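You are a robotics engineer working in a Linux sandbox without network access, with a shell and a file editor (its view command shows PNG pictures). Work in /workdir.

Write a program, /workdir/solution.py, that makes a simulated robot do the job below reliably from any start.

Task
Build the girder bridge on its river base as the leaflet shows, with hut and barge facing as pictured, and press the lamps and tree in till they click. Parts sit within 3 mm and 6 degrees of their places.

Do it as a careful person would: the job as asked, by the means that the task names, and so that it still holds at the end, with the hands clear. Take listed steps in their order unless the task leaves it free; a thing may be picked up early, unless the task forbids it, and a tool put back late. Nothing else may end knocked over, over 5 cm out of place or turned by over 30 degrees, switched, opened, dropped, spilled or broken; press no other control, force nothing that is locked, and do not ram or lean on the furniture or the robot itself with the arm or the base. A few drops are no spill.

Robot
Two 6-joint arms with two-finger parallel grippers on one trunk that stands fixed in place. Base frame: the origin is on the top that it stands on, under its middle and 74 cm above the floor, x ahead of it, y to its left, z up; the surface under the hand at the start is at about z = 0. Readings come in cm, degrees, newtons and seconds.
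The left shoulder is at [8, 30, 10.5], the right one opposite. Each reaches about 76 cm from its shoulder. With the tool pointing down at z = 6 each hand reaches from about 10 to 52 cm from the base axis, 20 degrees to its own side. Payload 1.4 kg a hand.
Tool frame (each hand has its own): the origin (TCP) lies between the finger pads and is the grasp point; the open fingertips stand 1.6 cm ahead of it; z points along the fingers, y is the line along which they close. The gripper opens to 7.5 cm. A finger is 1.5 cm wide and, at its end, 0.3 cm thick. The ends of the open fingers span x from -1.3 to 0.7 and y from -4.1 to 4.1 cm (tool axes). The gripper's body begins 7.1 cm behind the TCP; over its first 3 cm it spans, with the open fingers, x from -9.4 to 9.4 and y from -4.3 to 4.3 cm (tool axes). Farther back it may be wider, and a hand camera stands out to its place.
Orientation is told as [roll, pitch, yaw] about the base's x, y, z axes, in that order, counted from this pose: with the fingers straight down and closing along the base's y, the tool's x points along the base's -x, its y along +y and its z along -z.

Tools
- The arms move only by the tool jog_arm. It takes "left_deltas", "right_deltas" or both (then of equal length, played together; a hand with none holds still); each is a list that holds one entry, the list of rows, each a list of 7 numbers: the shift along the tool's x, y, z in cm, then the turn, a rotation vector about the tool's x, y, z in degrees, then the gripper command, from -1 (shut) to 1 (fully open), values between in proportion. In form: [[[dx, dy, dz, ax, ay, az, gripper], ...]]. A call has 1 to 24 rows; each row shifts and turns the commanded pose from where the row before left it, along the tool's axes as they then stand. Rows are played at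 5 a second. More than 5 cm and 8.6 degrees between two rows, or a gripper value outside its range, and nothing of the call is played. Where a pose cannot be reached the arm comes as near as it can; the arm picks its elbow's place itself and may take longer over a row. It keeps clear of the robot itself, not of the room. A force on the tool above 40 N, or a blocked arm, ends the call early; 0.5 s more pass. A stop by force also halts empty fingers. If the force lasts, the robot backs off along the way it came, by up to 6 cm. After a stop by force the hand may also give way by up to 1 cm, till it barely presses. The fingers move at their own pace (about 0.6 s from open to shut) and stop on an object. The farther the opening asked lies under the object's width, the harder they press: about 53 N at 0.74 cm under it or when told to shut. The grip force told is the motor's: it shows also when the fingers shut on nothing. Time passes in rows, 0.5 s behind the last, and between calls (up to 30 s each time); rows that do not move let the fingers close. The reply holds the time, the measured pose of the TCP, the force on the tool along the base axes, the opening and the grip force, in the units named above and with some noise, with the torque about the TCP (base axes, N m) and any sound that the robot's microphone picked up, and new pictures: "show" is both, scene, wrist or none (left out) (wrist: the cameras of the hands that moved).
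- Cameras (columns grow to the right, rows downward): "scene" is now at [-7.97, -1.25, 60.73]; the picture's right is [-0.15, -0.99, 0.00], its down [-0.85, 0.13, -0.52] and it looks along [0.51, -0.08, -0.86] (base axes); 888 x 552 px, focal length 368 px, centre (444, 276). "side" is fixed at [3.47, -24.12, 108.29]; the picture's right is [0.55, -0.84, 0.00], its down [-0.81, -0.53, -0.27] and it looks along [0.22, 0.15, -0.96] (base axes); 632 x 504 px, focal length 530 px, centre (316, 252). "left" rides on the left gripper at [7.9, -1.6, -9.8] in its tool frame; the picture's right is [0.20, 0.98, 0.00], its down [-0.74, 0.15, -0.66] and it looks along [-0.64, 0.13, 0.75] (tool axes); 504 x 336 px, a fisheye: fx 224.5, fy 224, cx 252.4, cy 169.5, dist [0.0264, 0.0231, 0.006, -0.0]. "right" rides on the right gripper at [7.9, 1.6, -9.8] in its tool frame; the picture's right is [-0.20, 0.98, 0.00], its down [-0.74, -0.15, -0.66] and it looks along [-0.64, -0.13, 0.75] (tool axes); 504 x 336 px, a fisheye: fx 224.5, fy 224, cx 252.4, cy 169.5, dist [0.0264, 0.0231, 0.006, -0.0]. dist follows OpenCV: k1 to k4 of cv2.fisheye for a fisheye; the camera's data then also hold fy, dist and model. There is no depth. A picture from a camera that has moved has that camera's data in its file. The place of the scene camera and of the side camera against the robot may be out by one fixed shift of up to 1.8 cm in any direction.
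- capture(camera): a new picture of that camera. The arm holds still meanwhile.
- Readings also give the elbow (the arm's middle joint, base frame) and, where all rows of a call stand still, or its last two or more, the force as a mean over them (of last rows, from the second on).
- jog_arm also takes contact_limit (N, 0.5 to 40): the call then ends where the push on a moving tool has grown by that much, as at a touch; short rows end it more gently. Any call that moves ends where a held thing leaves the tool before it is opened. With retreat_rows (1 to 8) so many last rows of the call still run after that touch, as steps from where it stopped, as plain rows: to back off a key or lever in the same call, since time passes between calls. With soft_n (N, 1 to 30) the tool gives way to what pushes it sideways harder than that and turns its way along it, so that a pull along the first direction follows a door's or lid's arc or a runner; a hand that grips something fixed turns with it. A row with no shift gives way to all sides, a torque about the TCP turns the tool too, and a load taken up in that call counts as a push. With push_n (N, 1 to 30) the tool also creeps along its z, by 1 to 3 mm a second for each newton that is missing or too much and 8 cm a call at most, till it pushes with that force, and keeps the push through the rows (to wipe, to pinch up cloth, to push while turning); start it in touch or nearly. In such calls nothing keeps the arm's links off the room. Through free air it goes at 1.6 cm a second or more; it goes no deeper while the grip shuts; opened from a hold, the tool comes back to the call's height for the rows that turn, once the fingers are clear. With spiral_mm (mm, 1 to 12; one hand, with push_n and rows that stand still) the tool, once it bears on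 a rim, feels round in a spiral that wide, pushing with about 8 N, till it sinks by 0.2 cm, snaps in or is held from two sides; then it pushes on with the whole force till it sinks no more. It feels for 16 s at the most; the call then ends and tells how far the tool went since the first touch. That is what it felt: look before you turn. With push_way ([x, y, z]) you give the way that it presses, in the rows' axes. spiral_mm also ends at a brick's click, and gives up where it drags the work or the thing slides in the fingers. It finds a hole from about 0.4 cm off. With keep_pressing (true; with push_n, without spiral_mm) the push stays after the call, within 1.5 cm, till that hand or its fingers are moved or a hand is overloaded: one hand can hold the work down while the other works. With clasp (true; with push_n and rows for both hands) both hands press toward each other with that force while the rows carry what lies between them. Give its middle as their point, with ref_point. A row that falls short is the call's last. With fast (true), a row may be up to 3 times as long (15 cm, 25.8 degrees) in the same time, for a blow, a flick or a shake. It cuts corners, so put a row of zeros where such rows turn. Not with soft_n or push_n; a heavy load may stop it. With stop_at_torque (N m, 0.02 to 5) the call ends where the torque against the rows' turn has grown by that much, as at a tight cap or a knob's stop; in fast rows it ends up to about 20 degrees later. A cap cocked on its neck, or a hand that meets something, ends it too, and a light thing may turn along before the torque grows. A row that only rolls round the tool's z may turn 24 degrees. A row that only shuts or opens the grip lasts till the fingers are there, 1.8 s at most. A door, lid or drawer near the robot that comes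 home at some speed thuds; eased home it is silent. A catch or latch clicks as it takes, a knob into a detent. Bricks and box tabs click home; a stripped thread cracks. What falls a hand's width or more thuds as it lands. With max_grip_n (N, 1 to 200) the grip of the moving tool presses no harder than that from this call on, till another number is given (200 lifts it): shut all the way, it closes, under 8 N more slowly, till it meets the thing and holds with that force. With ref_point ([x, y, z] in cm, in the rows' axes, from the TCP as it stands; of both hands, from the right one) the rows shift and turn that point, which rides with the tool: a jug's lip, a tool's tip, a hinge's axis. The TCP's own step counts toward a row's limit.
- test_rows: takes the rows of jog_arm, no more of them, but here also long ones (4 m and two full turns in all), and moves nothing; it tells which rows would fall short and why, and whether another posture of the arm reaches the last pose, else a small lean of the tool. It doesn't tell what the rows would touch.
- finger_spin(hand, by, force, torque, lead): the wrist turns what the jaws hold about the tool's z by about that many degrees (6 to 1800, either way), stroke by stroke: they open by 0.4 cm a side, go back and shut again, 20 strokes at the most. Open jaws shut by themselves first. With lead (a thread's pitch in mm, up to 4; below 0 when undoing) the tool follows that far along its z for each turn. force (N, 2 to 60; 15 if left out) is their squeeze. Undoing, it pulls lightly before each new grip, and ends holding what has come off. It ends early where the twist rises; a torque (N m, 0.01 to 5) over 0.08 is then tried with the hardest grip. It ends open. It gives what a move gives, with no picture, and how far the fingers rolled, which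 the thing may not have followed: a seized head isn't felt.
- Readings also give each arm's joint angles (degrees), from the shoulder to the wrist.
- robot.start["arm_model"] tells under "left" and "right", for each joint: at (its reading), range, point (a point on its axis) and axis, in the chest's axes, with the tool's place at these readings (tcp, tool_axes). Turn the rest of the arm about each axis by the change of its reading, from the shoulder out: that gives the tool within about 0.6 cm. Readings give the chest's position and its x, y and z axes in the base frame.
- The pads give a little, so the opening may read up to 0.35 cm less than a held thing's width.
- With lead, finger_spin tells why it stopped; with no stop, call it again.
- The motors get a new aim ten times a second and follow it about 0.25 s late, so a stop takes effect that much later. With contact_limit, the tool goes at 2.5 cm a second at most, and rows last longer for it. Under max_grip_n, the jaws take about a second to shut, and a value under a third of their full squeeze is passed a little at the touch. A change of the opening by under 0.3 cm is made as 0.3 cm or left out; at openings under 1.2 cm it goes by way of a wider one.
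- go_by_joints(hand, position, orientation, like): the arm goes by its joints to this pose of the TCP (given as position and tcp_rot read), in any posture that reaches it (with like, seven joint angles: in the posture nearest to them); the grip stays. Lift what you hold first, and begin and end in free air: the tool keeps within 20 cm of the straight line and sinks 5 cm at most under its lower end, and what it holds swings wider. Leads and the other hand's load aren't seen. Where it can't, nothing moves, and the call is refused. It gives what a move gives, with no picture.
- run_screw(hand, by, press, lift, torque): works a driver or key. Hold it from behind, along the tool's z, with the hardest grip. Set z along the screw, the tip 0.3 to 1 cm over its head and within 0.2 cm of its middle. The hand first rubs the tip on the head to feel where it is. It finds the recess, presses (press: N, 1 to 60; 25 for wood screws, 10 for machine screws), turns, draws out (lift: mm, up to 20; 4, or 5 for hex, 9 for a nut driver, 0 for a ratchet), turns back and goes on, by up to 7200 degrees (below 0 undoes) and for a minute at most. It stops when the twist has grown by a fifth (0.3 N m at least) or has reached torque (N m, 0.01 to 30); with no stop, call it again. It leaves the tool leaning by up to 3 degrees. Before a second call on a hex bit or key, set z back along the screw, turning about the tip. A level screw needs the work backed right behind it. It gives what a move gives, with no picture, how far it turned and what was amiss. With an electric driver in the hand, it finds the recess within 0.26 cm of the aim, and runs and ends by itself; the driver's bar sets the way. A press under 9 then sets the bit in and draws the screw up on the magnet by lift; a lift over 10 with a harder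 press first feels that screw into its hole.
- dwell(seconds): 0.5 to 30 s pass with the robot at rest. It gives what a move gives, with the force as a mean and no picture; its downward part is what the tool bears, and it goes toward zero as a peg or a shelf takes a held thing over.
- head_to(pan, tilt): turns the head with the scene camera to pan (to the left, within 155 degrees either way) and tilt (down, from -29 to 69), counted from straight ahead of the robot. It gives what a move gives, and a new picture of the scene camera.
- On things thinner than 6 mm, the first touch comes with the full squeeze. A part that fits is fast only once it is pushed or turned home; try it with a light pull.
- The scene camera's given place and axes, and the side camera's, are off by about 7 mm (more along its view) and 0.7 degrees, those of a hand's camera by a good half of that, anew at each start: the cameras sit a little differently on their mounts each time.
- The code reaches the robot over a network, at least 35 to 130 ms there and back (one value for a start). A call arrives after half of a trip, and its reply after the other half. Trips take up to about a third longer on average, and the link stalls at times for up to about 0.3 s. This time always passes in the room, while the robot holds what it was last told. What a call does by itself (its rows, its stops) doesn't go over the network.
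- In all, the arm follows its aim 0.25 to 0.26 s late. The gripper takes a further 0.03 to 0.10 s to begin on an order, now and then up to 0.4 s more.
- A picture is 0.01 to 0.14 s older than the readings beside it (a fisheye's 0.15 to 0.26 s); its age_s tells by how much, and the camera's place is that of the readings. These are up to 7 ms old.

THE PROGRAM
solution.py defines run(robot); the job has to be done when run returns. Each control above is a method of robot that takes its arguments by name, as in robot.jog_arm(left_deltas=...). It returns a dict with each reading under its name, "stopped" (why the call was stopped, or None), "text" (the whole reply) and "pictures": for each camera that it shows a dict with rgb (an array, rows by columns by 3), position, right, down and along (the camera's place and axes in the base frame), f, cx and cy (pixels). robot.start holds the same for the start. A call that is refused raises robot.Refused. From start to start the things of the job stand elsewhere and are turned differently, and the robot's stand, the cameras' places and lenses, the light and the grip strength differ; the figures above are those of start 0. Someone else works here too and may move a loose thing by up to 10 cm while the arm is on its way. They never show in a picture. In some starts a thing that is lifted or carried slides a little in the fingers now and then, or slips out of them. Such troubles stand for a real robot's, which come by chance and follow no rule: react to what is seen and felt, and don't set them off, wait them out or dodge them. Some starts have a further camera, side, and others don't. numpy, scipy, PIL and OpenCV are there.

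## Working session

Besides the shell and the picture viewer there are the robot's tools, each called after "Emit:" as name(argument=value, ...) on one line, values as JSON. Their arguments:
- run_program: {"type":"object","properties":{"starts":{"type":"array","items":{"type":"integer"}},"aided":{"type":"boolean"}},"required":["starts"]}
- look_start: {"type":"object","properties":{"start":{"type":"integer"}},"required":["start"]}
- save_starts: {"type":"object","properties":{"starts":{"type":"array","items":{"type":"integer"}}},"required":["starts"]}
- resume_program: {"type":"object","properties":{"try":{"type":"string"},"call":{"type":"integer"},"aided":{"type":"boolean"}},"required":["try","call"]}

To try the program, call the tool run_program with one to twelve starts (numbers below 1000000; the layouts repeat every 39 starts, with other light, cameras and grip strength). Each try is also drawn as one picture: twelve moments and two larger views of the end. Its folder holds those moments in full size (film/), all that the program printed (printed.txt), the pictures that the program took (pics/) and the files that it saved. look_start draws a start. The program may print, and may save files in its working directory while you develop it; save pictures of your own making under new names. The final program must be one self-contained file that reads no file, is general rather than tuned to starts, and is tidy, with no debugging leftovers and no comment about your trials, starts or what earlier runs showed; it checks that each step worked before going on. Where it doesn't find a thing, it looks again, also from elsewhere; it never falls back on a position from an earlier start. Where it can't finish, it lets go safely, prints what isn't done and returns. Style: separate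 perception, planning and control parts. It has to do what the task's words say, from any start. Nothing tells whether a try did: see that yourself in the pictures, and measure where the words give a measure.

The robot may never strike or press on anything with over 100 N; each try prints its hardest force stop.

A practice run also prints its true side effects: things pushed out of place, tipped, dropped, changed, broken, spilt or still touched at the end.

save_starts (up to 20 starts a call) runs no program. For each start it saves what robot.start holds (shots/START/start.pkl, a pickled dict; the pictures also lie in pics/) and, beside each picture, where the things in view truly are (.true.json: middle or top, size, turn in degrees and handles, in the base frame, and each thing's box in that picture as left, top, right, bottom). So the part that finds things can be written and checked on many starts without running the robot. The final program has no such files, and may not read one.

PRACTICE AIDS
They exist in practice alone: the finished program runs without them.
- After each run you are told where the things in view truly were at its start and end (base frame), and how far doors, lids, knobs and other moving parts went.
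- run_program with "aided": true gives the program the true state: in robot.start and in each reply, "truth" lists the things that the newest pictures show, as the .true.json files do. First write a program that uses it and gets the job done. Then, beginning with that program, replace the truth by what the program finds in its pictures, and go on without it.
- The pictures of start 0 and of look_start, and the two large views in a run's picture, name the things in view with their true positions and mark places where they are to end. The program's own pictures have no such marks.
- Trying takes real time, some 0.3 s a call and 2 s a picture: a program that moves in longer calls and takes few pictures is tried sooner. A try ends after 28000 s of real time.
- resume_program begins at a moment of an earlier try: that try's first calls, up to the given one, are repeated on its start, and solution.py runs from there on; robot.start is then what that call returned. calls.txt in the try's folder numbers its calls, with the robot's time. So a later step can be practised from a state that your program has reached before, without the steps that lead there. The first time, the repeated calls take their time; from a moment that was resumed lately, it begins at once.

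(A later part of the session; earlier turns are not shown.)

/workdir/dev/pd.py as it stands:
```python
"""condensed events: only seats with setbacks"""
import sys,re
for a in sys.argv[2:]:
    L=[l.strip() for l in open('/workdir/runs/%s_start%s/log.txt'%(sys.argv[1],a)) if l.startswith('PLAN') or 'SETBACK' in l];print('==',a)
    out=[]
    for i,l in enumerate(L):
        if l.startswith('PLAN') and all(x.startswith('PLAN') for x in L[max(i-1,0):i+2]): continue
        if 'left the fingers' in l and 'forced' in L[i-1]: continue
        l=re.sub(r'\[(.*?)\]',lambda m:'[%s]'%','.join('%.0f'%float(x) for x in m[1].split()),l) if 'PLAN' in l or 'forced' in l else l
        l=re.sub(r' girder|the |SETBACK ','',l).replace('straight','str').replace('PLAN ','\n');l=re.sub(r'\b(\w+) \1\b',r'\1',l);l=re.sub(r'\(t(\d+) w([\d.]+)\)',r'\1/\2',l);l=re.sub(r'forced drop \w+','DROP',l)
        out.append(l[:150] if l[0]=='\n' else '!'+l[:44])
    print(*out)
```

Emit:
run_program(starts=[274,277,281,283,285,288,289,294,304,306,307,309])

```text
start 274: the program ran to its end; ended at 1090 s after 509 calls; force stops 0; side effects: none; picture: runs/021_start274/film.png
truly, at the start (base frame, cm): stone abutment middle [28.8, -41.2, 4.4], turned -172.0 degrees; pier footing middle [47.7, -30.0, 2.2], turned 107.0 degrees; brick pier middle [42.0, -19.8, 3.8], turned -168.0 degrees; stone abutment middle [34.2, -31.5, 5.3], turned 167.0 degrees; pier footing middle [56.4, -34.9, 1.3], turned 85.0 degrees; brick pier middle [23.3, -28.4, 3.8], turned -4.0 degrees; track deck middle [26.7, 20.0, 1.6], turned -87.0 degrees; straight girder middle [25.7, 40.2, 2.5], turned -90.0 degrees; straight girder middle [37.1, 40.2, 2.5], turned -90.0 degrees; track deck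 middle [26.7, 5.0, 1.6], turned -90.0 degrees; bowed girder middle [29.5, 40.2, 3.1], turned -90.0 degrees; bowed girder middle [40.9, 40.2, 3.1], turned -90.0 degrees; track deck middle [23.4, -13.6, 1.6], turned -160.0 degrees; straight girder middle [33.3, 40.2, 2.5], turned -90.0 degrees; straight girder middle [44.7, 40.2, 2.5], turned -90.0 degrees; lineside hut middle [15.5, 13.0, 2.1], turned -161.0 degrees
truly, at the end (base frame, cm): stone abutment middle [44.9, -12.3, 6.3], turned 90.0 degrees; pier footing middle [44.8, 10.5, 3.2], turned -90.0 degrees; brick pier middle [42.0, -19.8, 3.8], turned -168.0 degrees; stone abutment middle [44.8, 22.3, 6.3], turned -90.0 degrees; pier footing middle [64.2, -40.3, 1.3], turned 84.0 degrees; brick pier middle [44.8, 10.6, 6.6], turned 90.0 degrees; track deck middle [44.8, 16.0, 9.3], turned 90.0 degrees; straight girder middle [47.2, 16.0, 10.4], turned -89.0 degrees; straight girder middle [37.1, 40.2, 2.5], turned -90.0 degrees; track deck middle [26.7, 5.0, 1.6], turned -90.0 degrees; bowed girder middle [29.5, 40.2, 3.1], turned -90.0 degrees; bowed girder middle [40.9, 40.2, 3.1], turned -90.0 degrees; track deck middle [23.4, -13.6, 1.6], turned -160.0 degrees; straight girder middle [42.5, 16.0, 10.4], turned -90.0 degrees; straight girder middle [44.7, 40.2, 2.5], turned -90.0 degrees; lineside hut middle [37.6, 21.5, 4.0], turned -90.0 degrees
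Not done: right footing, right pier, middle deck, right deck, rear right straight girder, front right straight girder, rear middle bowed girder, front middle bowed girder

start 277: the program ran to its end; ended at 1535 s after 823 calls; force stops 0; side effects: none; picture: runs/021_start277/film.png
truly, at the start (base frame, cm): stone abutment middle [20.2, -55.2, 4.8], turned 136.0 degrees; pier footing middle [29.7, -37.6, 2.2], turned -149.0 degrees; brick pier middle [14.5, -36.5, 2.9], turned -118.0 degrees; stone abutment middle [48.8, -49.9, 5.3], turned -117.0 degrees; pier footing middle [34.0, -56.3, 1.3], turned 65.0 degrees; brick pier middle [51.9, -40.5, 3.8], turned 175.0 degrees; track deck middle [26.7, 5.0, 1.6], turned -87.0 degrees; straight girder middle [25.7, 25.2, 2.5], turned -90.0 degrees; straight girder middle [37.1, 25.2, 2.5], turned -90.0 degrees; track deck middle [24.1, -6.0, 1.6], turned 167.0 degrees; bowed girder middle [29.5, 25.2, 3.1], turned -90.0 degrees; bowed girder middle [40.9, 25.2, 3.1], turned -90.0 degrees; track deck middle [26.8, -28.3, 1.6], turned 162.0 degrees; straight girder middle [33.3, 25.2, 2.5], turned -90.0 degrees; straight girder middle [44.7, 25.2, 2.5], turned -90.0 degrees; lineside hut middle [10.5, -2.1, 2.1], turned -100.0 degrees
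truly, at the end (base frame, cm): stone abutment middle [44.8, 7.3, 6.3], turned -90.0 degrees; pier footing middle [44.8, -15.5, 3.2], turned -90.0 degrees; brick pier middle [44.9, -15.4, 6.6], turned -90.0 degrees; stone abutment middle [44.9, -27.2, 6.3], turned 90.0 degrees; pier footing middle [44.8, -4.5, 3.2], turned 90.0 degrees; brick pier middle [44.8, -4.4, 6.6], turned -90.0 degrees; track deck middle [44.9, -20.9, 9.3], turned 90.0 degrees; straight girder middle [47.2, 1.1, 10.4], turned -90.0 degrees; straight girder middle [42.6, -21.0, 10.4], turned -90.0 degrees; track deck middle [44.8, 1.1, 9.3], turned -90.0 degrees; bowed girder middle [47.2, -9.9, 11.0], turned -90.0 degrees; bowed girder middle [42.5, -9.9, 11.0], turned -90.0 degrees; track deck middle [44.9, -9.9, 9.3], turned 90.0 degrees; straight girder middle [47.3, -20.9, 10.4], turned -90.0 degrees; straight girder middle [42.5, 1.1, 10.4], turned 90.0 degrees; lineside hut middle [37.5, 6.5, 4.0], turned -90.0 degrees
The bridge is built.

start 281: the program ran to its end; ended at 1700 s after 809 calls; force stops 0; side effects: none; picture: runs/021_start281/film.png
truly, at the start (base frame, cm): stone abutment middle [18.2, -19.2, 4.8], turned 101.0 degrees; pier footing middle [62.3, -14.2, 1.3], turned 170.0 degrees; brick pier middle [27.1, -31.7, 2.9], turned -75.0 degrees; stone abutment middle [28.0, 5.2, 5.3], turned 73.0 degrees; pier footing middle [45.3, -16.1, 2.2], turned 104.0 degrees; brick pier middle [29.9, -5.4, 3.8], turned 26.0 degrees; track deck middle [18.0, 37.7, 1.2], turned 173.0 degrees; straight girder middle [25.7, 50.2, 2.5], turned -90.0 degrees; straight girder middle [37.1, 50.2, 2.5], turned -90.0 degrees; track deck middle [11.2,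 15.5, 0.7], turned -114.0 degrees; bowed girder middle [29.5, 50.2, 3.1], turned -90.0 degrees; bowed girder middle [40.9, 50.2, 3.1], turned -90.0 degrees; track deck middle [13.3, -0.9, 0.7], turned -101.0 degrees; straight girder middle [33.3, 50.2, 2.5], turned -90.0 degrees; straight girder middle [44.7, 50.2, 2.5], turned -90.0 degrees; lineside hut middle [43.5, 65.4, 2.1], turned 8.0 degrees
truly, at the end (base frame, cm): stone abutment middle [44.9, -2.3, 6.3], turned 90.0 degrees; pier footing middle [44.9, 9.5, 3.2], turned -90.0 degrees; brick pier middle [44.9, 9.5, 6.6], turned -90.0 degrees; stone abutment middle [44.9, 32.3, 6.3], turned -90.0 degrees; pier footing middle [44.9, 20.6, 3.2], turned 90.0 degrees; brick pier middle [44.9, 20.6, 6.6], turned 90.0 degrees; track deck middle [44.9, 3.9, 9.3], turned 90.0 degrees; straight girder middle [47.2, 26.0, 10.4], turned -90.0 degrees; straight girder middle [42.5, 3.9, 10.4], turned 90.0 degrees; track deck middle [44.8, 15.0, 9.3], turned 90.0 degrees; bowed girder middle [47.1, 15.0, 11.0], turned -90.0 degrees; bowed girder middle [42.4, 15.0, 11.0], turned -90.0 degrees; track deck middle [44.9, 26.0, 9.3], turned 90.0 degrees; straight girder middle [47.3, 3.9, 10.4], turned -90.0 degrees; straight girder middle [42.5, 26.0, 10.4], turned -90.0 degrees; lineside hut middle [37.6, 31.5, 4.0], turned -90.0 degrees
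The bridge is built.

start 283: the program ran to its end; ended at 1598 s after 788 calls; force stops 0; side effects: none; picture: runs/021_start283/film.png
truly, at the start (base frame, cm): stone abutment middle [57.8, -22.3, 2.2], turned -11.0 degrees; pier footing middle [27.7, -13.9, 2.2], turned -23.0 degrees; brick pier middle [56.8, -29.4, 2.9], turned -147.0 degrees; stone abutment middle [35.2, -44.4, 2.5], turned 100.0 degrees; pier footing middle [19.4, -41.4, 1.3], turned 177.0 degrees; brick pier middle [40.2, -39.5, 3.3], turned -164.0 degrees; track deck middle [23.3, 21.1, 1.6], turned -141.0 degrees; straight girder middle [25.7, 40.2, 2.5], turned -90.0 degrees; straight girder middle [37.1, 40.2, 2.5], turned -90.0 degrees; track deck middle [26.9, -3.7, 1.6], turned -178.0 degrees; bowed girder middle [29.5, 40.2, 3.1], turned -90.0 degrees; bowed girder middle [40.9, 40.2, 3.1], turned -90.0 degrees; track deck middle [20.9, -23.7, 1.5], turned -23.0 degrees; straight girder middle [33.3, 40.2, 2.5], turned -90.0 degrees; straight girder middle [44.7, 40.2, 2.5], turned -90.0 degrees; lineside hut middle [55.1, 32.8, 2.1], turned -141.0 degrees
truly, at the end (base frame, cm): stone abutment middle [44.9, -12.3, 6.3], turned 90.0 degrees; pier footing middle [44.9, 10.5, 3.2], turned 90.0 degrees; brick pier middle [45.0, -0.5, 6.6], turned -90.0 degrees; stone abutment middle [44.8, 22.3, 6.3], turned -90.0 degrees; pier footing middle [44.9, -0.5, 3.2], turned -90.0 degrees; brick pier middle [44.9, 10.5, 6.6], turned -90.0 degrees; track deck middle [44.9, 4.9, 9.3], turned 90.0 degrees; straight girder middle [47.2, 16.0, 10.4], turned -90.0 degrees; straight girder middle [47.3, -6.0, 10.4], turned 90.0 degrees; track deck middle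 [44.9, 16.0, 9.3], turned -89.0 degrees; bowed girder middle [47.3, 4.9, 11.0], turned -89.0 degrees; bowed girder middle [42.6, 4.9, 11.0], turned 90.0 degrees; track deck middle [45.0, -6.0, 9.3], turned -90.0 degrees; straight girder middle [42.5, 15.9, 10.4], turned -89.0 degrees; straight girder middle [42.6, -6.0, 10.4], turned 90.0 degrees; lineside hut middle [37.6, 21.5, 4.0], turned -90.0 degrees
The bridge is built.

start 285: the program ran to its end; ended at 1371 s after 728 calls; force stops 0; side effects: none; picture: runs/021_start285/film.png
truly, at the start (base frame, cm): stone abutment middle [41.6, -40.6, 4.4], turned -84.0 degrees; pier footing middle [34.7, -20.6, 2.2], turned -105.0 degrees; brick pier middle [47.7, -18.8, 3.8], turned -122.0 degrees; stone abutment middle [51.2, -36.1, 5.3], turned -51.0 degrees; pier footing middle [25.2, -21.9, 2.2], turned -18.0 degrees; brick pier middle [22.9, -42.1, 2.4], turned -17.0 degrees; track deck middle [21.5, 19.3, 1.6], turned -121.0 degrees; straight girder middle [25.7, 40.2, 2.5], turned -90.0 degrees; straight girder middle [37.1, 40.2, 2.5], turned -90.0 degrees; track deck middle [26.7, 5.0, 1.6], turned -90.0 degrees; bowed girder middle [29.5, 40.2, 3.1], turned -90.0 degrees; bowed girder middle [40.9, 40.2, 3.1], turned -90.0 degrees; track deck middle [15.9, -14.1, 0.7], turned -89.0 degrees; straight girder middle [33.3, 40.2, 2.5], turned -90.0 degrees; straight girder middle [44.7, 40.2, 2.5], turned -90.0 degrees; lineside hut middle [31.4, 55.8, 2.1], turned 30.0 degrees
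truly, at the end (base frame, cm): stone abutment middle [44.9, 22.3, 6.3], turned -90.0 degrees; pier footing middle [44.9, -0.5, 3.2], turned -90.0 degrees; brick pier middle [44.9, -0.5, 6.6], turned -90.0 degrees; stone abutment middle [44.9, -12.2, 6.3], turned 90.0 degrees; pier footing middle [44.9, 10.5, 3.2], turned 91.0 degrees; brick pier middle [44.8, 10.5, 6.6], turned 90.0 degrees; track deck middle [44.9, 16.0, 9.3], turned 90.0 degrees; straight girder middle [42.5, -6.0, 10.4], turned 90.0 degrees; straight girder middle [47.2, -6.0, 10.4], turned 90.0 degrees; track deck middle [44.9, 4.9, 9.3], turned -90.0 degrees; bowed girder middle [47.2, 4.9, 11.0], turned -90.0 degrees; bowed girder middle [42.5, 5.0, 11.0], turned 91.0 degrees; track deck middle [44.8, -6.0, 9.3], turned 90.0 degrees; straight girder middle [42.5, 16.0, 10.4], turned -90.0 degrees; straight girder middle [47.2, 16.1, 10.4], turned 90.0 degrees; lineside hut middle [37.5, 21.5, 4.0], turned -91.0 degrees
The bridge is built.

start 288: the program ran to its end; ended at 1667 s after 836 calls; force stops 0; side effects: none; picture: runs/021_start288/film.png
truly, at the start (base frame, cm): stone abutment middle [61.6, -22.0, 4.4], turned -44.0 degrees; pier footing middle [51.7, -33.4, 2.2], turned 86.0 degrees; brick pier middle [42.5, -29.9, 3.8], turned -39.0 degrees; stone abutment middle [37.8, -40.8, 4.7], turned 156.0 degrees; pier footing middle [25.2, -32.9, 2.2], turned 19.0 degrees; brick pier middle [12.6, -18.2, 2.9], turned 46.0 degrees; track deck middle [19.5, 20.4, 1.4], turned 27.0 degrees; straight girder middle [25.7, 40.2, 2.5], turned -90.0 degrees; straight girder middle [37.1, 40.2, 2.5], turned -90.0 degrees; track deck middle [26.1, 1.3, 1.6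], turned -162.0 degrees; bowed girder middle [29.5, 40.2, 3.1], turned -90.0 degrees; bowed girder middle [40.9, 40.2, 3.1], turned -90.0 degrees; track deck middle [26.7, -10.0, 1.6], turned -93.0 degrees; straight girder middle [33.3, 40.2, 2.5], turned -90.0 degrees; straight girder middle [44.7, 40.2, 2.5], turned -90.0 degrees; lineside hut middle [17.5, 42.0, 1.8], turned -17.0 degrees
truly, at the end (base frame, cm): stone abutment middle [44.8, -12.3, 6.3], turned 90.0 degrees; pier footing middle [44.8, -0.5, 3.2], turned 90.0 degrees; brick pier middle [44.9, -0.5, 6.6], turned -90.0 degrees; stone abutment middle [44.8, 22.3, 6.3], turned -90.0 degrees; pier footing middle [44.8, 10.5, 3.2], turned 90.0 degrees; brick pier middle [44.8, 10.5, 6.6], turned 90.0 degrees; track deck middle [44.8, 16.0, 9.3], turned 90.0 degrees; straight girder middle [47.2, -6.0, 10.4], turned -90.0 degrees; straight girder middle [42.4, 16.0, 10.4], turned -90.0 degrees; track deck middle [44.9, 4.9, 9.3], turned -90.0 degrees; bowed girder middle [42.5, 4.9, 11.0], turned 90.0 degrees; bowed girder middle [47.2, 4.9, 11.0], turned 90.0 degrees; track deck middle [44.9, -6.0, 9.3], turned 90.0 degrees; straight girder middle [47.1, 15.9, 10.4], turned -90.0 degrees; straight girder middle [42.5, -5.9, 10.4], turned 90.0 degrees; lineside hut middle [37.5, 21.5, 4.0], turned -90.0 degrees
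The bridge is built.

start 289: the program ran to its end; ended at 1511 s after 751 calls; force stops 0; side effects: none; picture: runs/021_start289/film.png
truly, at the start (base frame, cm): stone abutment middle [18.6, -11.5, 4.9], turned -76.0 degrees; pier footing middle [35.9, -13.4, 2.2], turned 68.0 degrees; brick pier middle [60.5, -2.3, 2.9], turned -140.0 degrees; stone abutment middle [48.8, -16.6, 5.3], turned 45.0 degrees; pier footing middle [40.2, -20.2, 1.3], turned 6.0 degrees; brick pier middle [21.9, -20.8, 2.9], turned 9.0 degrees; track deck middle [17.7, 45.7, 1.2], turned -121.0 degrees; straight girder middle [25.7, 60.2, 2.5], turned -90.0 degrees; straight girder middle [37.1, 60.2, 2.5], turned -90.0 degrees; track deck middle [26.4, 28.4, 1.6], turned 170.0 degrees; bowed girder middle [29.5, 60.2, 3.1], turned -90.0 degrees; bowed girder middle [40.9, 60.2, 3.1], turned -90.0 degrees; track deck middle [18.8, -0.8, 1.2], turned -101.0 degrees; straight girder middle [33.3, 60.2, 2.5], turned -90.0 degrees; straight girder middle [44.7, 60.2, 2.5], turned -90.0 degrees; lineside hut middle [56.0, 52.5, 1.3], turned -79.0 degrees
truly, at the end (base frame, cm): stone abutment middle [44.8, 42.3, 6.3], turned -90.0 degrees; pier footing middle [44.8, 30.5, 3.2], turned 90.0 degrees; brick pier middle [44.8, 19.5, 6.6], turned -90.0 degrees; stone abutment middle [44.9, 7.7, 6.3], turned 90.0 degrees; pier footing middle [44.8, 19.5, 3.2], turned 90.0 degrees; brick pier middle [44.8, 30.4, 6.6], turned 90.0 degrees; track deck middle [44.8, 14.0, 9.3], turned -90.0 degrees; straight girder middle [47.1, 13.9, 10.4], turned -90.0 degrees; straight girder middle [42.4, 36.0, 10.4], turned 89.0 degrees; track deck middle [44.8, 36.0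, 9.3], turned 89.0 degrees; bowed girder middle [47.1, 25.0, 11.0], turned -90.0 degrees; bowed girder middle [42.5, 24.9, 11.0], turned -90.0 degrees; track deck middle [44.8, 25.0, 9.3], turned 90.0 degrees; straight girder middle [47.1, 35.9, 10.4], turned 89.0 degrees; straight girder middle [42.4, 14.0, 10.4], turned 90.0 degrees; lineside hut middle [37.6, 41.5, 4.0], turned -90.0 degrees
The bridge is built.

start 294: the program ran to its end; ended at 1384 s after 686 calls; force stops 0; side effects: none; picture: runs/021_start294/film.png
truly, at the start (base frame, cm): stone abutment middle [60.5, -39.9, 4.4], turned 138.0 degrees; pier footing middle [28.7, -42.1, 2.2], turned 9.0 degrees; brick pier middle [18.2, -49.6, 2.9], turned 174.0 degrees; stone abutment middle [28.0, -60.4, 2.6], turned 88.0 degrees; pier footing middle [41.4, -54.5, 1.8], turned -171.0 degrees; brick pier middle [24.3, -50.7, 3.8], turned 22.0 degrees; track deck middle [18.3, 6.1, 1.3], turned 39.0 degrees; straight girder middle [25.7, 25.2, 2.5], turned -90.0 degrees; straight girder middle [37.1, 25.2, 2.5], turned -90.0 degrees; track deck middle [26.4, -7.6, 1.6], turned 25.0 degrees; bowed girder middle [29.5, 25.2, 3.1], turned -90.0 degrees; bowed girder middle [40.9, 25.2, 3.1], turned -90.0 degrees; track deck middle [24.6, -29.5, 1.6], turned -45.0 degrees; straight girder middle [33.3, 25.2, 2.5], turned -90.0 degrees; straight girder middle [44.7, 25.2, 2.5], turned -90.0 degrees; lineside hut middle [44.1, 38.2, 2.1], turned -60.0 degrees
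truly, at the end (base frame, cm): stone abutment middle [44.9, 7.3, 6.3], turned -90.0 degrees; pier footing middle [44.8, -15.5, 3.2], turned 90.0 degrees; brick pier middle [44.8, -15.5, 6.6], turned -90.0 degrees; stone abutment middle [44.8, -27.3, 6.3], turned 90.0 degrees; pier footing middle [44.8, -4.5, 3.2], turned -89.0 degrees; brick pier middle [44.8, -4.5, 6.6], turned 91.0 degrees; track deck middle [44.8, -21.0, 9.3], turned 90.0 degrees; straight girder middle [47.2, 1.1, 10.4], turned -90.0 degrees; straight girder middle [42.4, -20.9, 10.4], turned -90.0 degrees; track deck middle [44.9, 1.1, 9.3], turned -90.0 degrees; bowed girder middle [47.2, -9.9, 11.0], turned -90.0 degrees; bowed girder middle [42.5, -10.0, 11.0], turned -90.0 degrees; track deck middle [44.8, -10.0, 9.3], turned -90.0 degrees; straight girder middle [47.1, -21.0, 10.4], turned -90.0 degrees; straight girder middle [42.5, 1.1, 10.4], turned 90.0 degrees; lineside hut middle [37.5, 6.5, 4.0], turned -90.0 degrees
The bridge is built.

start 304: the program ran to its end; ended at 1948 s after 1088 calls; force stops 0; side effects: none; picture: runs/021_start304/film.png
truly, at the start (base frame, cm): stone abutment middle [31.1, -55.2, 4.8], turned 169.0 degrees; pier footing middle [57.4, -39.7, 1.3], turned 18.0 degrees; brick pier middle [22.1, -38.9, 3.8], turned 70.0 degrees; stone abutment middle [49.2, -47.9, 5.3], turned -16.0 degrees; pier footing middle [30.6, -37.0, 2.2], turned 51.0 degrees; brick pier middle [22.6, -32.3, 3.8], turned 113.0 degrees; track deck middle [19.7, -3.3, 1.4], turned -166.0 degrees; straight girder middle [25.7, 25.2, 2.5], turned -90.0 degrees; straight girder middle [37.1, 25.2, 2.5], turned -90.0 degrees; track deck middle [9.1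, 14.7, 0.7], turned 30.0 degrees; bowed girder middle [29.5, 25.2, 3.1], turned -90.0 degrees; bowed girder middle [40.9, 25.2, 3.1], turned -90.0 degrees; track deck middle [26.1, -16.1, 1.6], turned 126.0 degrees; straight girder middle [33.3, 25.2, 2.5], turned -90.0 degrees; straight girder middle [44.7, 25.2, 2.5], turned -90.0 degrees; lineside hut middle [58.0, 18.9, 2.1], turned 76.0 degrees
truly, at the end (base frame, cm): stone abutment middle [44.9, 7.3, 6.3], turned -90.0 degrees; pier footing middle [44.9, -15.5, 3.2], turned 90.0 degrees; brick pier middle [44.9, -4.5, 6.6], turned 90.0 degrees; stone abutment middle [44.9, -27.3, 6.3], turned 90.0 degrees; pier footing middle [44.9, -4.5, 3.2], turned -90.0 degrees; brick pier middle [44.9, -15.5, 6.6], turned -90.0 degrees; track deck middle [44.9, 0.9, 9.3], turned 90.0 degrees; straight girder middle [47.3, -21.0, 10.4], turned -90.0 degrees; straight girder middle [47.2, 0.9, 10.4], turned 90.0 degrees; track deck middle [44.9, -21.0, 9.3], turned -90.0 degrees; bowed girder middle [47.3, -10.0, 11.0], turned -90.0 degrees; bowed girder middle [42.6, -10.1, 11.0], turned -90.0 degrees; track deck middle [44.9, -10.1, 9.3], turned -90.0 degrees; straight girder middle [42.5, 0.9, 10.4], turned 90.0 degrees; straight girder middle [42.6, -20.9, 10.4], turned -90.0 degrees; lineside hut middle [37.6, 6.5, 4.0], turned -90.0 degrees
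The bridge is built.

start 306: the program ran to its end; ended at 1637 s after 761 calls; force stops 0; side effects: none; picture: runs/021_start306/film.png
truly, at the start (base frame, cm): stone abutment middle [16.0, -6.0, 2.2], turned -177.0 degrees; pier footing middle [32.5, -3.6, 2.2], turned -36.0 degrees; brick pier middle [16.0, 8.9, 2.9], turned 105.0 degrees; stone abutment middle [63.7, -1.9, 4.4], turned 117.0 degrees; pier footing middle [43.2, -19.6, 1.8], turned 164.0 degrees; brick pier middle [51.2, -13.1, 3.8], turned -144.0 degrees; track deck middle [23.7, 38.2, 1.6], turned -159.0 degrees; straight girder middle [25.7, 60.2, 2.5], turned -90.0 degrees; straight girder middle [37.1, 60.2, 2.5], turned -90.0 degrees; track deck middle [26.7, 25.0, 1.6], turned -90.0 degrees; bowed girder middle [29.5, 60.2, 3.1], turned -90.0 degrees; bowed girder middle [40.9, 60.2, 3.1], turned -90.0 degrees; track deck middle [27.7, 7.2, 1.6], turned -75.0 degrees; straight girder middle [33.3, 60.2, 2.5], turned -90.0 degrees; straight girder middle [44.7, 60.2, 2.5], turned -90.0 degrees; lineside hut middle [11.2, 53.4, 2.1], turned 94.0 degrees
truly, at the end (base frame, cm): stone abutment middle [44.9, 42.3, 6.3], turned -90.0 degrees; pier footing middle [44.8, 30.5, 3.2], turned -89.0 degrees; brick pier middle [44.9, 30.6, 6.6], turned 91.0 degrees; stone abutment middle [44.9, 7.7, 6.3], turned 90.0 degrees; pier footing middle [44.9, 19.6, 3.2], turned 90.0 degrees; brick pier middle [44.8, 19.6, 6.6], turned -90.0 degrees; track deck middle [44.8, 14.0, 9.3], turned -90.0 degrees; straight girder middle [47.2, 36.1, 10.4], turned 90.0 degrees; straight girder middle [42.5, 36.1, 10.4], turned 90.0 degrees; track deck middle [44.8, 25.0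, 9.3], turned -90.0 degrees; bowed girder middle [47.2, 25.0, 11.0], turned -90.0 degrees; bowed girder middle [42.5, 25.0, 11.0], turned 90.0 degrees; track deck middle [44.9, 36.1, 9.3], turned -90.0 degrees; straight girder middle [42.4, 14.0, 10.4], turned -90.0 degrees; straight girder middle [47.1, 14.0, 10.4], turned 90.0 degrees; lineside hut middle [37.5, 41.6, 4.0], turned -90.0 degrees
The bridge is built.

start 307: the program ran to its end; ended at 1586 s after 766 calls; force stops 0; side effects: none; picture: runs/021_start307/film.png
truly, at the start (base frame, cm): stone abutment middle [42.9, -32.9, 5.3], turned 176.0 degrees; pier footing middle [26.9, -39.0, 2.2], turned -98.0 degrees; brick pier middle [27.8, -46.4, 3.8], turned -56.0 degrees; stone abutment middle [63.1, -35.7, 4.4], turned -24.0 degrees; pier footing middle [18.9, -45.1, 1.3], turned 1.0 degrees; brick pier middle [36.6, -51.1, 2.9], turned -4.0 degrees; track deck middle [17.8, 15.7, 1.2], turned 134.0 degrees; straight girder middle [25.7, 30.2, 2.5], turned -90.0 degrees; straight girder middle [37.1, 30.2, 2.5], turned -90.0 degrees; track deck middle [11.2, 1.1, 0.7], turned -69.0 degrees; bowed girder middle [29.5, 30.2, 3.1], turned -90.0 degrees; bowed girder middle [40.9, 30.2, 3.1], turned -90.0 degrees; track deck middle [22.5, -22.7, 1.6], turned 22.0 degrees; straight girder middle [33.3, 30.2, 2.5], turned -90.0 degrees; straight girder middle [44.7, 30.2, 2.5], turned -90.0 degrees; lineside hut middle [57.1, 21.3, 1.8], turned 154.0 degrees
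truly, at the end (base frame, cm): stone abutment middle [44.8, 12.3, 6.3], turned -90.0 degrees; pier footing middle [44.9, 0.6, 3.2], turned -90.0 degrees; brick pier middle [44.9, -10.4, 6.6], turned -90.0 degrees; stone abutment middle [44.9, -22.2, 6.3], turned 90.0 degrees; pier footing middle [44.8, -10.4, 3.2], turned 90.0 degrees; brick pier middle [44.9, 0.6, 6.6], turned 90.0 degrees; track deck middle [44.8, 6.0, 9.3], turned -90.0 degrees; straight girder middle [47.1, 6.1, 10.4], turned -90.0 degrees; straight girder middle [42.5, -15.9, 10.4], turned -90.0 degrees; track deck middle [44.8, -15.9, 9.3], turned -90.0 degrees; bowed girder middle [42.6, -4.8, 11.0], turned -90.0 degrees; bowed girder middle [47.2, -4.8, 11.0], turned -90.0 degrees; track deck middle [44.9, -4.9, 9.3], turned -90.0 degrees; straight girder middle [42.5, 6.0, 10.4], turned -90.0 degrees; straight girder middle [47.2, -15.9, 10.4], turned -90.0 degrees; lineside hut middle [37.6, 11.5, 4.0], turned -90.0 degrees
The bridge is built.

start 309: the program ran to its end; ended at 1967 s after 945 calls; force stops 0; side effects: none; picture: runs/021_start309/film.png
truly, at the start (base frame, cm): stone abutment middle [33.7, -50.1, 5.3], turned 12.0 degrees; pier footing middle [28.8, -37.3, 2.2], turned -84.0 degrees; brick pier middle [37.2, -40.3, 3.8], turned -170.0 degrees; stone abutment middle [42.8, -54.2, 5.3], turned 2.0 degrees; pier footing middle [53.1, -56.1, 2.0], turned -54.0 degrees; brick pier middle [29.5, -23.7, 3.8], turned 46.0 degrees; track deck middle [16.9, 9.7, 1.2], turned 175.0 degrees; straight girder middle [25.7, 20.2, 2.5], turned -90.0 degrees; straight girder middle [37.1, 20.2, 2.5], turned -90.0 degrees; track deck middle [16.0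, 0.2, 1.1], turned -176.0 degrees; bowed girder middle [29.5, 20.2, 3.1], turned -90.0 degrees; bowed girder middle [40.9, 20.2, 3.1], turned -90.0 degrees; track deck middle [12.8, -57.1, 0.7], turned 18.0 degrees; straight girder middle [33.3, 20.2, 2.5], turned -90.0 degrees; straight girder middle [44.7, 20.2, 2.5], turned -90.0 degrees; lineside hut middle [30.4, -16.0, 3.0], turned -144.0 degrees
truly, at the end (base frame, cm): stone abutment middle [44.8, 2.3, 6.3], turned -90.0 degrees; pier footing middle [44.8, -9.5, 3.2], turned -90.0 degrees; brick pier middle [44.8, -9.5, 6.6], turned -90.0 degrees; stone abutment middle [44.9, -32.3, 6.3], turned 90.0 degrees; pier footing middle [44.9, -20.5, 3.2], turned 90.0 degrees; brick pier middle [44.8, -20.5, 6.6], turned 91.0 degrees; track deck middle [44.8, -15.0, 9.3], turned -90.0 degrees; straight girder middle [42.4, -4.0, 10.4], turned -90.0 degrees; straight girder middle [42.5, -26.1, 10.4], turned 91.0 degrees; track deck middle [44.8, -4.0, 9.3], turned 90.0 degrees; bowed girder middle [47.1, -15.0, 11.0], turned -90.0 degrees; bowed girder middle [42.4, -15.1, 11.0], turned -90.0 degrees; track deck middle [44.9, -26.1, 9.3], turned 91.0 degrees; straight girder middle [47.1, -4.1, 10.4], turned -90.0 degrees; straight girder middle [47.2, -26.1, 10.4], turned -89.0 degrees; lineside hut middle [37.5, 1.5, 4.0], turned -90.0 degrees
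The bridge is built.
```

```bash
cd /workdir/dev; python pd.py 021 274 304 309; grep -nE "PLAN|SETBACK|AUDIT|(FOUND|APPRAISE).* foo" ../runs/021_start274/log.txt | cut -c1-140 | head -40
```

```text
== 274

left footing [15,-40,1] t1 5.3 r35/3.0 r35/3.0 t=195 !footing is not where it was 
left footing [6,-35,2] t1 5.5 r36/5.6 r35/5.6 t=250 !there is no way to bring part there !there is no way to bring part there !there is no way to bring part there !there is no way to bring part there !there is no way to bring part there !there is no way to bring part there 
left abutment [-8,-37,5] t0 8.9 r0/4.4 r0/4.4 l35/4.4 l35/4.4 t=335 
barge [27,30,1] t1 12.6 l49/2.2 l50/2.2 l0/2.2 l0/2.2 t=695 !barge is not where it was 
barge [27,30,1] t0 15.9 l50/2.2 l50/2.2 l0/2.2 l0/2.2 t=723 
right lamp [-11,26,5] t0 3.1 l10/1.4 l10/1.4 t=912 !lamp is not where it was 
right lamp [-11,26,5] t0 2.3 l10/1.4 l10/1.4 t=936
== 304

left footing [-12,-27,2] t2 1.2 r2/5.6 r0/5.6 t=210 !footing does not go in 
left footing [4,7,6] t4 4.9 held r1/5.7 t=351 !footing does not go in 
left footing [3,6,5] t2 6.8 held r1/5.7 r10/3.0 r10/3.0 t=456 
left pier [-20,-29,4] t0 1.7 r10/2.8 r10/2.8 t=695 !pier does not go in 
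left pier [4,6,8] t2 4.2 held r10/2.9 t=811 
right deck [-37,17,1] t1 4.3 r1/5.8 r0/5.8 t=1005 !deck has slid in fingers 
right deck [-37,18,4] t23 0.9 held r21/5.9 t=1025 !out of reach 
right deck [7,-4,19] t19 4.7 held r22/5.9 t=1033
== 309

left abutment [-8,-35,5] t0 6.0 r0/4.4 r0/4.4 l20/4.4 l20/4.4 t=455 !abutment has left fingers 
left abutment [-8,-36,5] t0 6.0 r0/5.6 r0/5.6 l20/4.4 l20/4.4 t=490 !abutment has slid in fingers 
left abutment [-28,2,9] t1 5.9 held r0/5.8 l20/4.4 l20/4.4 t=528 
right abutment [1,-39,5] t0 0.6 r20/4.4 r20/4.4 t=595 !abutment has left fingers 
right abutment [1,-32,5] t9 0.4 r9/5.6 r0/5.6 t=633 !hand has met something 
right abutment [2,-33,5] t0 1.2 r10/4.4 r10/4.4 t=668 
right deck [-29,-42,1] t2 3.5 r9/5.8 r10/5.8 t=884 !deck does not come up 
right deck [-29,-42,1] t1 3.4 r10/5.8 r10/5.8 t=925 
rear right str [-5,35,2] t3 13.2 r50/0.7 r50/0.7 t=1113 !str has left fingers 
rear right str [3,35,2] t3 15.0 l39/0.7 l*81/0.7 r*73/0.7 r31/0.7 t=1192 
front middle bowed [-1,35,3] t4 5.2 r43/0.7 r40/0.7 t=1513 !a pose is out of reach 
front middle bowed [-1,35,3] t1 7.6 l41/0.7 l40/0.7 t=1543 
barge [14,32,2] t1 13.2 l11/2.2 l0/2.2 r10/2.2 r10/2.2 t=1610 !barge has slid in fingers 
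barge [14,31,7] t1 9.9 held l11/2.4 r10/2.2 r10/2.2 t=1632
66:  FOUND footing [  5.7 -35.    2.2] t0 q0.68
72:  FOUND footing [ 14.4 -39.8   1.3] t0 q0.60
118:  APPRAISE 1 foo -> footing [  5.9 -34.9   2.2] t1 trust 0.74 lead 1.56
136:  APPRAISE 1 foo -> footing [ 14.6 -39.8   1.4] t1 trust 0.67 lead 2.04
147:PLAN left footing footing [ 14.6 -39.8   1.4] t1 5.3 r(t35 w3.0) r(t35 w3.0) t=195
157:  SETBACK the footing is not where it was
169:  APPRAISE 1 foo -> footing [ 14.6 -39.5   1.4] t3 trust 0.00 lead 0.00
176:  FOUND footing [ 22.  -45.2   1.4] t1 q0.61
181:  APPRAISE 1 foo -> footing [ 20.5 -47.8   2.8] t95 trust 0.55 lead 1.07
186:  APPRAISE 2 foo -> footing [ 21.7 -47.9   2.8] t96 trust 0.57 lead 1.00
191:  APPRAISE 3 foo -> footing [ 22.2 -45.    1.4] t0 trust 0.59 lead 1.83
192:PLAN left footing footing [  5.9 -34.9   2.2] t1 5.5 r(t36 w5.6) r(t35 w5.6) t=250
261:  SETBACK there is no way to bring the part there
272:  APPRAISE 1 foo -> footing [ 22.3 -45.1   1.3] t1 trust 0.69 lead 2.14
273:  SETBACK there is no way to bring the part there
281:  APPRAISE 1 foo -> footing [ 22.3 -45.4   1.3] t1 trust 0.68 lead 1.90
282:  SETBACK there is no way to bring the part there
290:  APPRAISE 1 foo -> footing [ 22.4 -45.1   1.3] t1 trust 0.65 lead 2.18
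291:  SETBACK there is no way to bring the part there
299:  APPRAISE 1 foo -> footing [ 22.4 -45.1   1.3] t1 trust 0.68 lead 2.12
300:  SETBACK there is no way to bring the part there
308:  APPRAISE 1 foo -> footing [ 22.3 -45.4   1.3] t0 trust 0.69 lead 2.89
309:  SETBACK there is no way to bring the part there
317:  APPRAISE 1 foo -> footing [ 22.3 -45.4   1.3] t0 trust 0.71 lead 1.95
318:PLAN left abutment abutment [ -8.  -36.6   5.3] t0 8.9 r(t0 w4.4) r(t0 w4.4) l(t35 w4.4) l(t35 w4.4) t=335
451:PLAN right abutment abutment [-13.1 -46.1   4.4] t0 0.5 r(t10 w5.6) r(t10 w5.6) t=420
538:PLAN left pier pier [-18.8 -33.5   3.7] t0 4.4 l(t35 w2.8) l(t35 w2.8) t=476
613:PLAN left deck deck [-15.4  15.    1.6] t0 2.0 l(t0 w5.8) l(t0 w5.8) t=521
686:PLAN rear left straight girder straight girder [-16.3  35.4   2.4] t1 2.6 l(t9 w0.7) l(t10 w0.7) t=565
832:PLAN front left straight girder straight girder [-8.7 35.2  2.4] t2 2.3 l(t2 w0.7) l(t0 w0.7) t=636
928:PLAN barge barge [26.7 30.2  1.4] t1 12.6 l(t49 w2.2) l(t50 w2.2) l(t0 w2.2) l(t0 w2.2) t=695
942:  SETBACK the barge is not where it was
954:PLAN barge barge [26.8 30.3  1.4] t0 15.9 l(t50 w2.2) l(t50 w2.2) l(t0 w2.2) l(t0 w2.2) t=723
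1091:PLAN hut hut [-26.7   8.    2.1] t1 4.2 l(t1 w2.7) l(t0 w2.7) t=812
1171:PLAN left lamp lamp [-16.   25.7   4.7] t0 1.8 l(t0 w1.4) l(t0 w1.4) t=856
1259:PLAN right lamp lamp [-11.   25.5   4.6] t0 3.1 l(t10 w1.4) l(t10 w1.4) t=912
1273:  SETBACK the lamp is not where it was
1285:PLAN right lamp lamp [-11.   25.5   4.7] t0 2.3 l(t10 w1.4) l(t10 w1.4) t=936
1371:PLAN tree tree [ 6.  23.7  5.2] t1 2.7 l(t30 w3.2) l(t30 w3.2) t=995
```

```bash
cd /workdir; sed -n 491,573p src/g_plan.py; grep -n -A8 "^FOOTING" src/b_kit.py
```

```text
def free_places(world, part, count):
    """Places on level ground with room for a part, the best first."""
    radius = part.kind.shape.radius
    places = lattice(np.arange(-44, 8, 2.5), np.arange(-46, 52, 2.5))
    heights = np.array([ground_height(*(places + corner).T) for corner in lattice(*[(-radius, radius)] * 2)])
    places = np.column_stack([places, heights[0]])[(np.ptp(heights, axis=0) == 0) & (heights[0] <= BOARD_TOP)]
    places = places[np.all((places[:, :2] > np.array([TABLE.low[0], CABLES_Y]) + radius)
                           & (places[:, :2] < TABLE.high[:2] - radius - 2), axis=1)]
    room = Space(world.obstacles([*world.arms, part, TABLE, BOARD])).room_at(places + UP, radius + 6)
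    reaches = np.array([distance(places[:, :2], (arm.stand @ arm.foot)[:2, 3]) for arm in world.arms])
    merit = room - 0.1 * reaches.max(axis=0) - 0.1 * np.abs(reaches - 40).min(axis=0)
    ahead, aside, _ = apply(inverse(world.stand), places).T
    merit[(room < radius + 1) | (ahead < 11) | (np.hypot(ahead, aside) < 17)] = -np.inf
    for _ in range(count):
        if np.isfinite(merit.max()):
            place = places[merit.argmax()]
            merit[distance(places, place) < 9] = -np.inf
            yield place


def stopovers(world, part, spots=8):
    """Stops at which the part can be left for a while: free slots for a girder, else free level ground."""
    if part.kind in GIRDERS:
        return [Stop(part.kind, slot, 4.0, 1.1) for slot in RACK_SLOTS if world.vacant(slot, [part])]
    return [Stop(part.kind, shift(*place) @ yaw @ rest, 2.5) for place in free_places(world, part, spots)
            for yaw in turn(2, RANDOM.uniform(0, 1) + np.arange(8) * 45 * DEG) for rest in part.kind.steady_rests]


def in_the_way(world, seat):
    """The loose parts that lie in or on a seat."""
    space = Space([(seat.kind.shape, shift(z=rise) @ seat.pose, 0.0) for rise in (0, seat.kind.lift)])
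    return [part for part in world.loose()
            if space.room_at(apply(part.pose, skin(part.kind.shape, 1.0)), 1).min() < 0.4]


def plan_transfer(world, seat, parts, shunned):
    """The best transfer of one of the parts to the seat; harder means are tried only if the simple ones are poor."""
    best, girder = None, seat.kind in GIRDERS
    for good_enough, roundabout, handovers in ((6, False, False), (0 if girder else 17, True, False), (0, True, True)):
        for part in parts:
            transfer = Transfer(world, part, [Stop(part.kind, seat.pose, spare=0.9)],
                                stopovers(world, part) if roundabout else (),
                                roundabout and not girder, handovers, shunned)
            if transfer.chain and (best is None or transfer.cost < best.cost):
                best = transfer
        if best and best.cost < good_enough:
            break
    return best


def plan_setting_aside(world, part, shunned, away_from=()):
    """A transfer of a part to any free place that is well away from some points; None if there is none."""
    goals = [stop for stop in stopovers(world, part, 12)
             if all(distance(stop.rests[0, :3, 3], point) > 19 for point in away_from)]
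    transfer = goals and Transfer(world, part, goals, (), part.kind not in GIRDERS, False, shunned)
    return transfer if transfer and transfer.chain else None


def plan_grip(world, part, shunned):
    """The best stance for gripping a part where it is, whatever is to follow; None if there is none."""
    chain = Transfer(world, part, [Stop(part.kind, part.pose, skew=True)], skew=True, shunned=shunned).chain
    return chain and chain[0]


def plan_release(world, arm):
    """Two tool poses, one above the other, between which a load may be lowered however it lies in the fingers."""
    space, top = Space(world.obstacles([arm, arm.load], parked=True)), 2 * arm.load.kind.shape.radius + 2
    for place, yaw in itertools.product(free_places(world, arm.load, 12), RANDOM.uniform(-90, 90, 6)):
        tools = np.array([shift(*place + rise * UP) for rise in (top, 2.2)]) @ turn(2, yaw * DEG) @ turn(1, math.pi)
        joints = arm.joints_for(tools)
        if arm.leeway(joints).min() > 4 * DEG and arm_room(space, arm.frames(joints, WIDEST)).min() > 0.5:
            return tools
    return None


def plan_clearing(world, places, keep, shunned):
    """A transfer that takes the loose part nearest to some crowded places well away from them."""
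    for part in sorted(world.loose(), key=lambda other: distance(places, other.centre).min()):
        if part not in keep and distance(places, part.centre).min() < 17 and part.kind not in GIRDERS:
            transfer = plan_setting_aside(world, part, shunned, places)
            if transfer:
                return transfer
    return None
163:FOOTING = Kind("footing", footing("granite", "black"), 2,
164-               [(0, 3.0, 0, [(0, 0, 2.1), (0, 0, 1.4), (0, 1.9, 2.1)]), (1, 5.6, 0.1, [(0, 0, 2.1), (0, 0, 1.3)])],
165-               other_looks=[footing("gneiss", "gneiss")])
166-ABUTMENT = Kind("abutment", Shape([
167-    plinth(4.4, 5.6, 6.44, "stone"), block(4.4, 5.6, (6.44, 6.8), "concrete"), peg(1.5, 6.8),
168-    block((-2.2, 0.7), 5.6, (6.8, 7.83), "stone", "ballast"), *track((-2.2, 0.7), np.linspace(-1.84, 0.34, 4), 7.83),
169-    *(block((-2.2, 0.7), about(y, 0.5), (7.83, 8.7), "stone", "concrete") for y in (-2.55, 2.55))], [6.8]), 1,
170-    [(0, 4.4, 0, [(0, 0, 5.4), (0, 0, 3.8), (0, 0, 2.2), (0, 2, 5.8), (0, -2, 5.8)]),
171-     (1, 5.6, 0, [(0, 0, 5.8), (0, 0, 4.0), (0, 0, 2.2)]), (1, 5.6, 1, [(-0.75, 0, 8)])])
```

```bash
cd /workdir/dev; sed -n 1,30p rl.py | cut -c1-260; sed -n 20,62p ../src/b_kit.py; grep -n "^BENCH" -B22 -A6 ../src/b_kit.py | tail -32
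```

```text
"""read run logs"""
from sim0 import *
KN={k.name:k for k in KINDS};SN={s.name:s for s in SEATS}
def shots(run):
    f=open(glob.glob(f'/workdir/runs/{run}/log.pkl')[0],'rb');L=[]
    while True:
        try: L.append(pickle.load(f))
        except Exception: return L
def rn(a):
    r,s=a.split('_');return '%03d_start%s'%(int(r),s)
def world_of(d):
    w=World([Arm(h,a['told_mount']) for h,a in zip(HANDS,d['arms'])]);w.place_robot(d['stand']);w.head=d['head'];w.wary=d['wary']
    for n,P,sure,slack,seat in d['parts']:
        p=Part(KN[n],P);p.sure,p.slack,p.seat=sure,slack,SN.get(seat);w.parts.append(p)
    for a,x in zip(w.arms,d['arms']):
        a.__dict__.update(x);a.load=None if x['load'] is None else w.parts[x['load']]
    return w
def pic_of(e):
    p=dict(e['pic']);p['rgb']=cv2.imdecode(np.frombuffer(p['rgb'],np.uint8),1);return p
def restore(e):
    v=View(pic_of(e))
    for k in('pose','kit','doubt','anchored'):
        if k in e: setattr(v,k,e[k])
    return world_of(e['world']),v
def dots(im,v,shape,pose,others,z,off,col):
    e=Edges(v,shape,pose,others,1,900)
    if e.count:
        for p in (e.pixels-off+.5)*z-.5: cv2.circle(im,tuple((p*16).astype(int)),11,col,-1,cv2.LINE_AA,4)
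def crop(v,c,w,h,z):
    off=np.clip(c-np.array([w/2,h/2]),0,np.maximum(v.size-[w,h],0)).astype(int)
    fir=((55, 100, 45), (8, 24, 8)), bark=((80, 44, 22), (30, 12, 5)),
    glass=((200, 180, 110), (140, 114, 60)), finger=((56, 52, 48), (28, 24, 19)))
PAINT = {name: number for number, name in enumerate(PAINTS)}
COLOURS = np.array(list(PAINTS.values()), np.float32)

# The kit's frame has its origin on the table under the middle of the river base; the bridge runs along its y.
BOARD_TOP, RACK_TOP, BASE_TOP, SOCKET, PIN = 0.92, 1.73, 2.65, 0.8, 0.7
BRIDGE_X, FRONT_X, ABUTMENT_Y, PIER_Y, SPAN, SLOT_Y, HUT_Y = 2.8, -4.5, 17.3, 5.5, 11.0, 2.35, 16.5
CABLES_Y = -48
LAMP_HOLES, TREE_HOLE = ((-4.8, 11.2), (-4.8, -11.2)), (-4.5, -16.8)
RACK_SLOTS = [shift(-16.3 + 3.8 * n, 35.2, RACK_TOP - SOCKET) @ turn(2, 90 * DEG) for n in range(6)]
HOLDER_HOLES = [shift(-16.3 + 5.5 * n, 25.5, RACK_TOP - PIN) for n in range(3)]
BASE_HOLES = [shift(*hole, BASE_TOP - PIN) for hole in (*LAMP_HOLES, TREE_HOLE)]


def river_base():
    def socket(x, y, length, width):
        return block(about(x, length + 0.09), about(y, width + 0.09), (BASE_TOP - 0.73, BASE_TOP + 0.003),
                     "black", "plywood")

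    height = (BOARD_TOP, BASE_TOP)
    solids = [block(15, (9, 20), height, "black", "grass",
                    [socket(BRIDGE_X, ABUTMENT_Y, 5.6, 4.4), socket(FRONT_X, HUT_Y, 2.4, 3.4)]),
              block(15, (-20, -9), height, "black", "grass", [socket(BRIDGE_X, -ABUTMENT_Y, 5.6, 4.4)]),
              block(15, 18, height, "black", "water",
                    [socket(BRIDGE_X, y, 5.6, 3) for y in (PIER_Y, -PIER_Y)] + [socket(FRONT_X, 0, 2.2, 5.2)])]
    for place in (*LAMP_HOLES, TREE_HOLE):
        solids += [lathe([(0.7, BASE_TOP - 0.1), (0.7, BASE_TOP + 0.01)], "ring", place),
                   lathe([(0.35, BASE_TOP - 0.1), (0.35, BASE_TOP + 0.02)], "black", place)]
    shape = Shape(solids, [])
    shore = (np.abs(shape.edges[:, 0, 1]) == 9) & (shape.edges[:, 0, 1] == shape.edges[:, 1, 1])
    shape.edges, shape.edge_normals = shape.edges[~shore], shape.edge_normals[~shore]
    return shape


BASE = river_base()
TABLE = Shape([block((-47.9, 31.8), (-150, 55.7), (-20, 0), "table")])
BOARD = Shape([block((-21, 10), 84, (-5, BOARD_TOP), "board")])
RACKS = Shape([block((-17.72, 4.08), (31, 39.4), (BOARD_TOP, RACK_TOP), "beech"),
               block((-17.72, -3.8), (24.1, 26.9), (BOARD_TOP, RACK_TOP), "beech")])
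LEAFLET = Shape([block((0, 0.8), 42, (0, 30.3), "motley"), block((0.8, 4), 40, (0, 18), "motley")])
ROOM = Shape([block((32, 60), 400, (-80, 150), "motley"), block((5, 32), 400, (58, 70), "motley"),
              block((16, 31), (-150, -48), (0, 8), "motley"), block((16, 31), (-150, -54), (8, 17), "motley"),
42-                    [socket(BRIDGE_X, ABUTMENT_Y, 5.6, 4.4), socket(FRONT_X, HUT_Y, 2.4, 3.4)]),
43-              block(15, (-20, -9), height, "black", "grass", [socket(BRIDGE_X, -ABUTMENT_Y, 5.6, 4.4)]),
44-              block(15, 18, height, "black", "water",
45-                    [socket(BRIDGE_X, y, 5.6, 3) for y in (PIER_Y, -PIER_Y)] + [socket(FRONT_X, 0, 2.2, 5.2)])]
46-    for place in (*LAMP_HOLES, TREE_HOLE):
47-        solids += [lathe([(0.7, BASE_TOP - 0.1), (0.7, BASE_TOP + 0.01)], "ring", place),
48-                   lathe([(0.35, BASE_TOP - 0.1), (0.35, BASE_TOP + 0.02)], "black", place)]
49-    shape = Shape(solids, [])
50-    shore = (np.abs(shape.edges[:, 0, 1]) == 9) & (shape.edges[:, 0, 1] == shape.edges[:, 1, 1])
51-    shape.edges, shape.edge_normals = shape.edges[~shore], shape.edge_normals[~shore]
52-    return shape
53-
54-
55-BASE = river_base()
56-TABLE = Shape([block((-47.9, 31.8), (-150, 55.7), (-20, 0), "table")])
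57-BOARD = Shape([block((-21, 10), 84, (-5, BOARD_TOP), "board")])
58-RACKS = Shape([block((-17.72, 4.08), (31, 39.4), (BOARD_TOP, RACK_TOP), "beech"),
59-               block((-17.72, -3.8), (24.1, 26.9), (BOARD_TOP, RACK_TOP), "beech")])
60-LEAFLET = Shape([block((0, 0.8), 42, (0, 30.3), "motley"), block((0.8, 4), 40, (0, 18), "motley")])
61-ROOM = Shape([block((32, 60), 400, (-80, 150), "motley"), block((5, 32), 400, (58, 70), "motley"),
62-              block((16, 31), (-150, -48), (0, 8), "motley"), block((16, 31), (-150, -54), (8, 17), "motley"),
63-              block((7.1, 16), (-150, -53), (0, 7.4), "motley"), block((10.8, 32), 45, (-5, 0.3), "motley")])
64:BENCH = [(BASE, np.eye(4)), (RACKS, np.eye(4)), (BOARD, np.eye(4)), (TABLE, np.eye(4)), (ROOM, np.eye(4)),
65-         (LEAFLET, shift(x=10.3) @ turn(1, 22 * DEG))]
66-
67-
68-def ground_height(x, y):
69-    """The height of table, board, racks or river base at places in the kit's frame."""
70-    height = np.zeros(np.shape(x))
```

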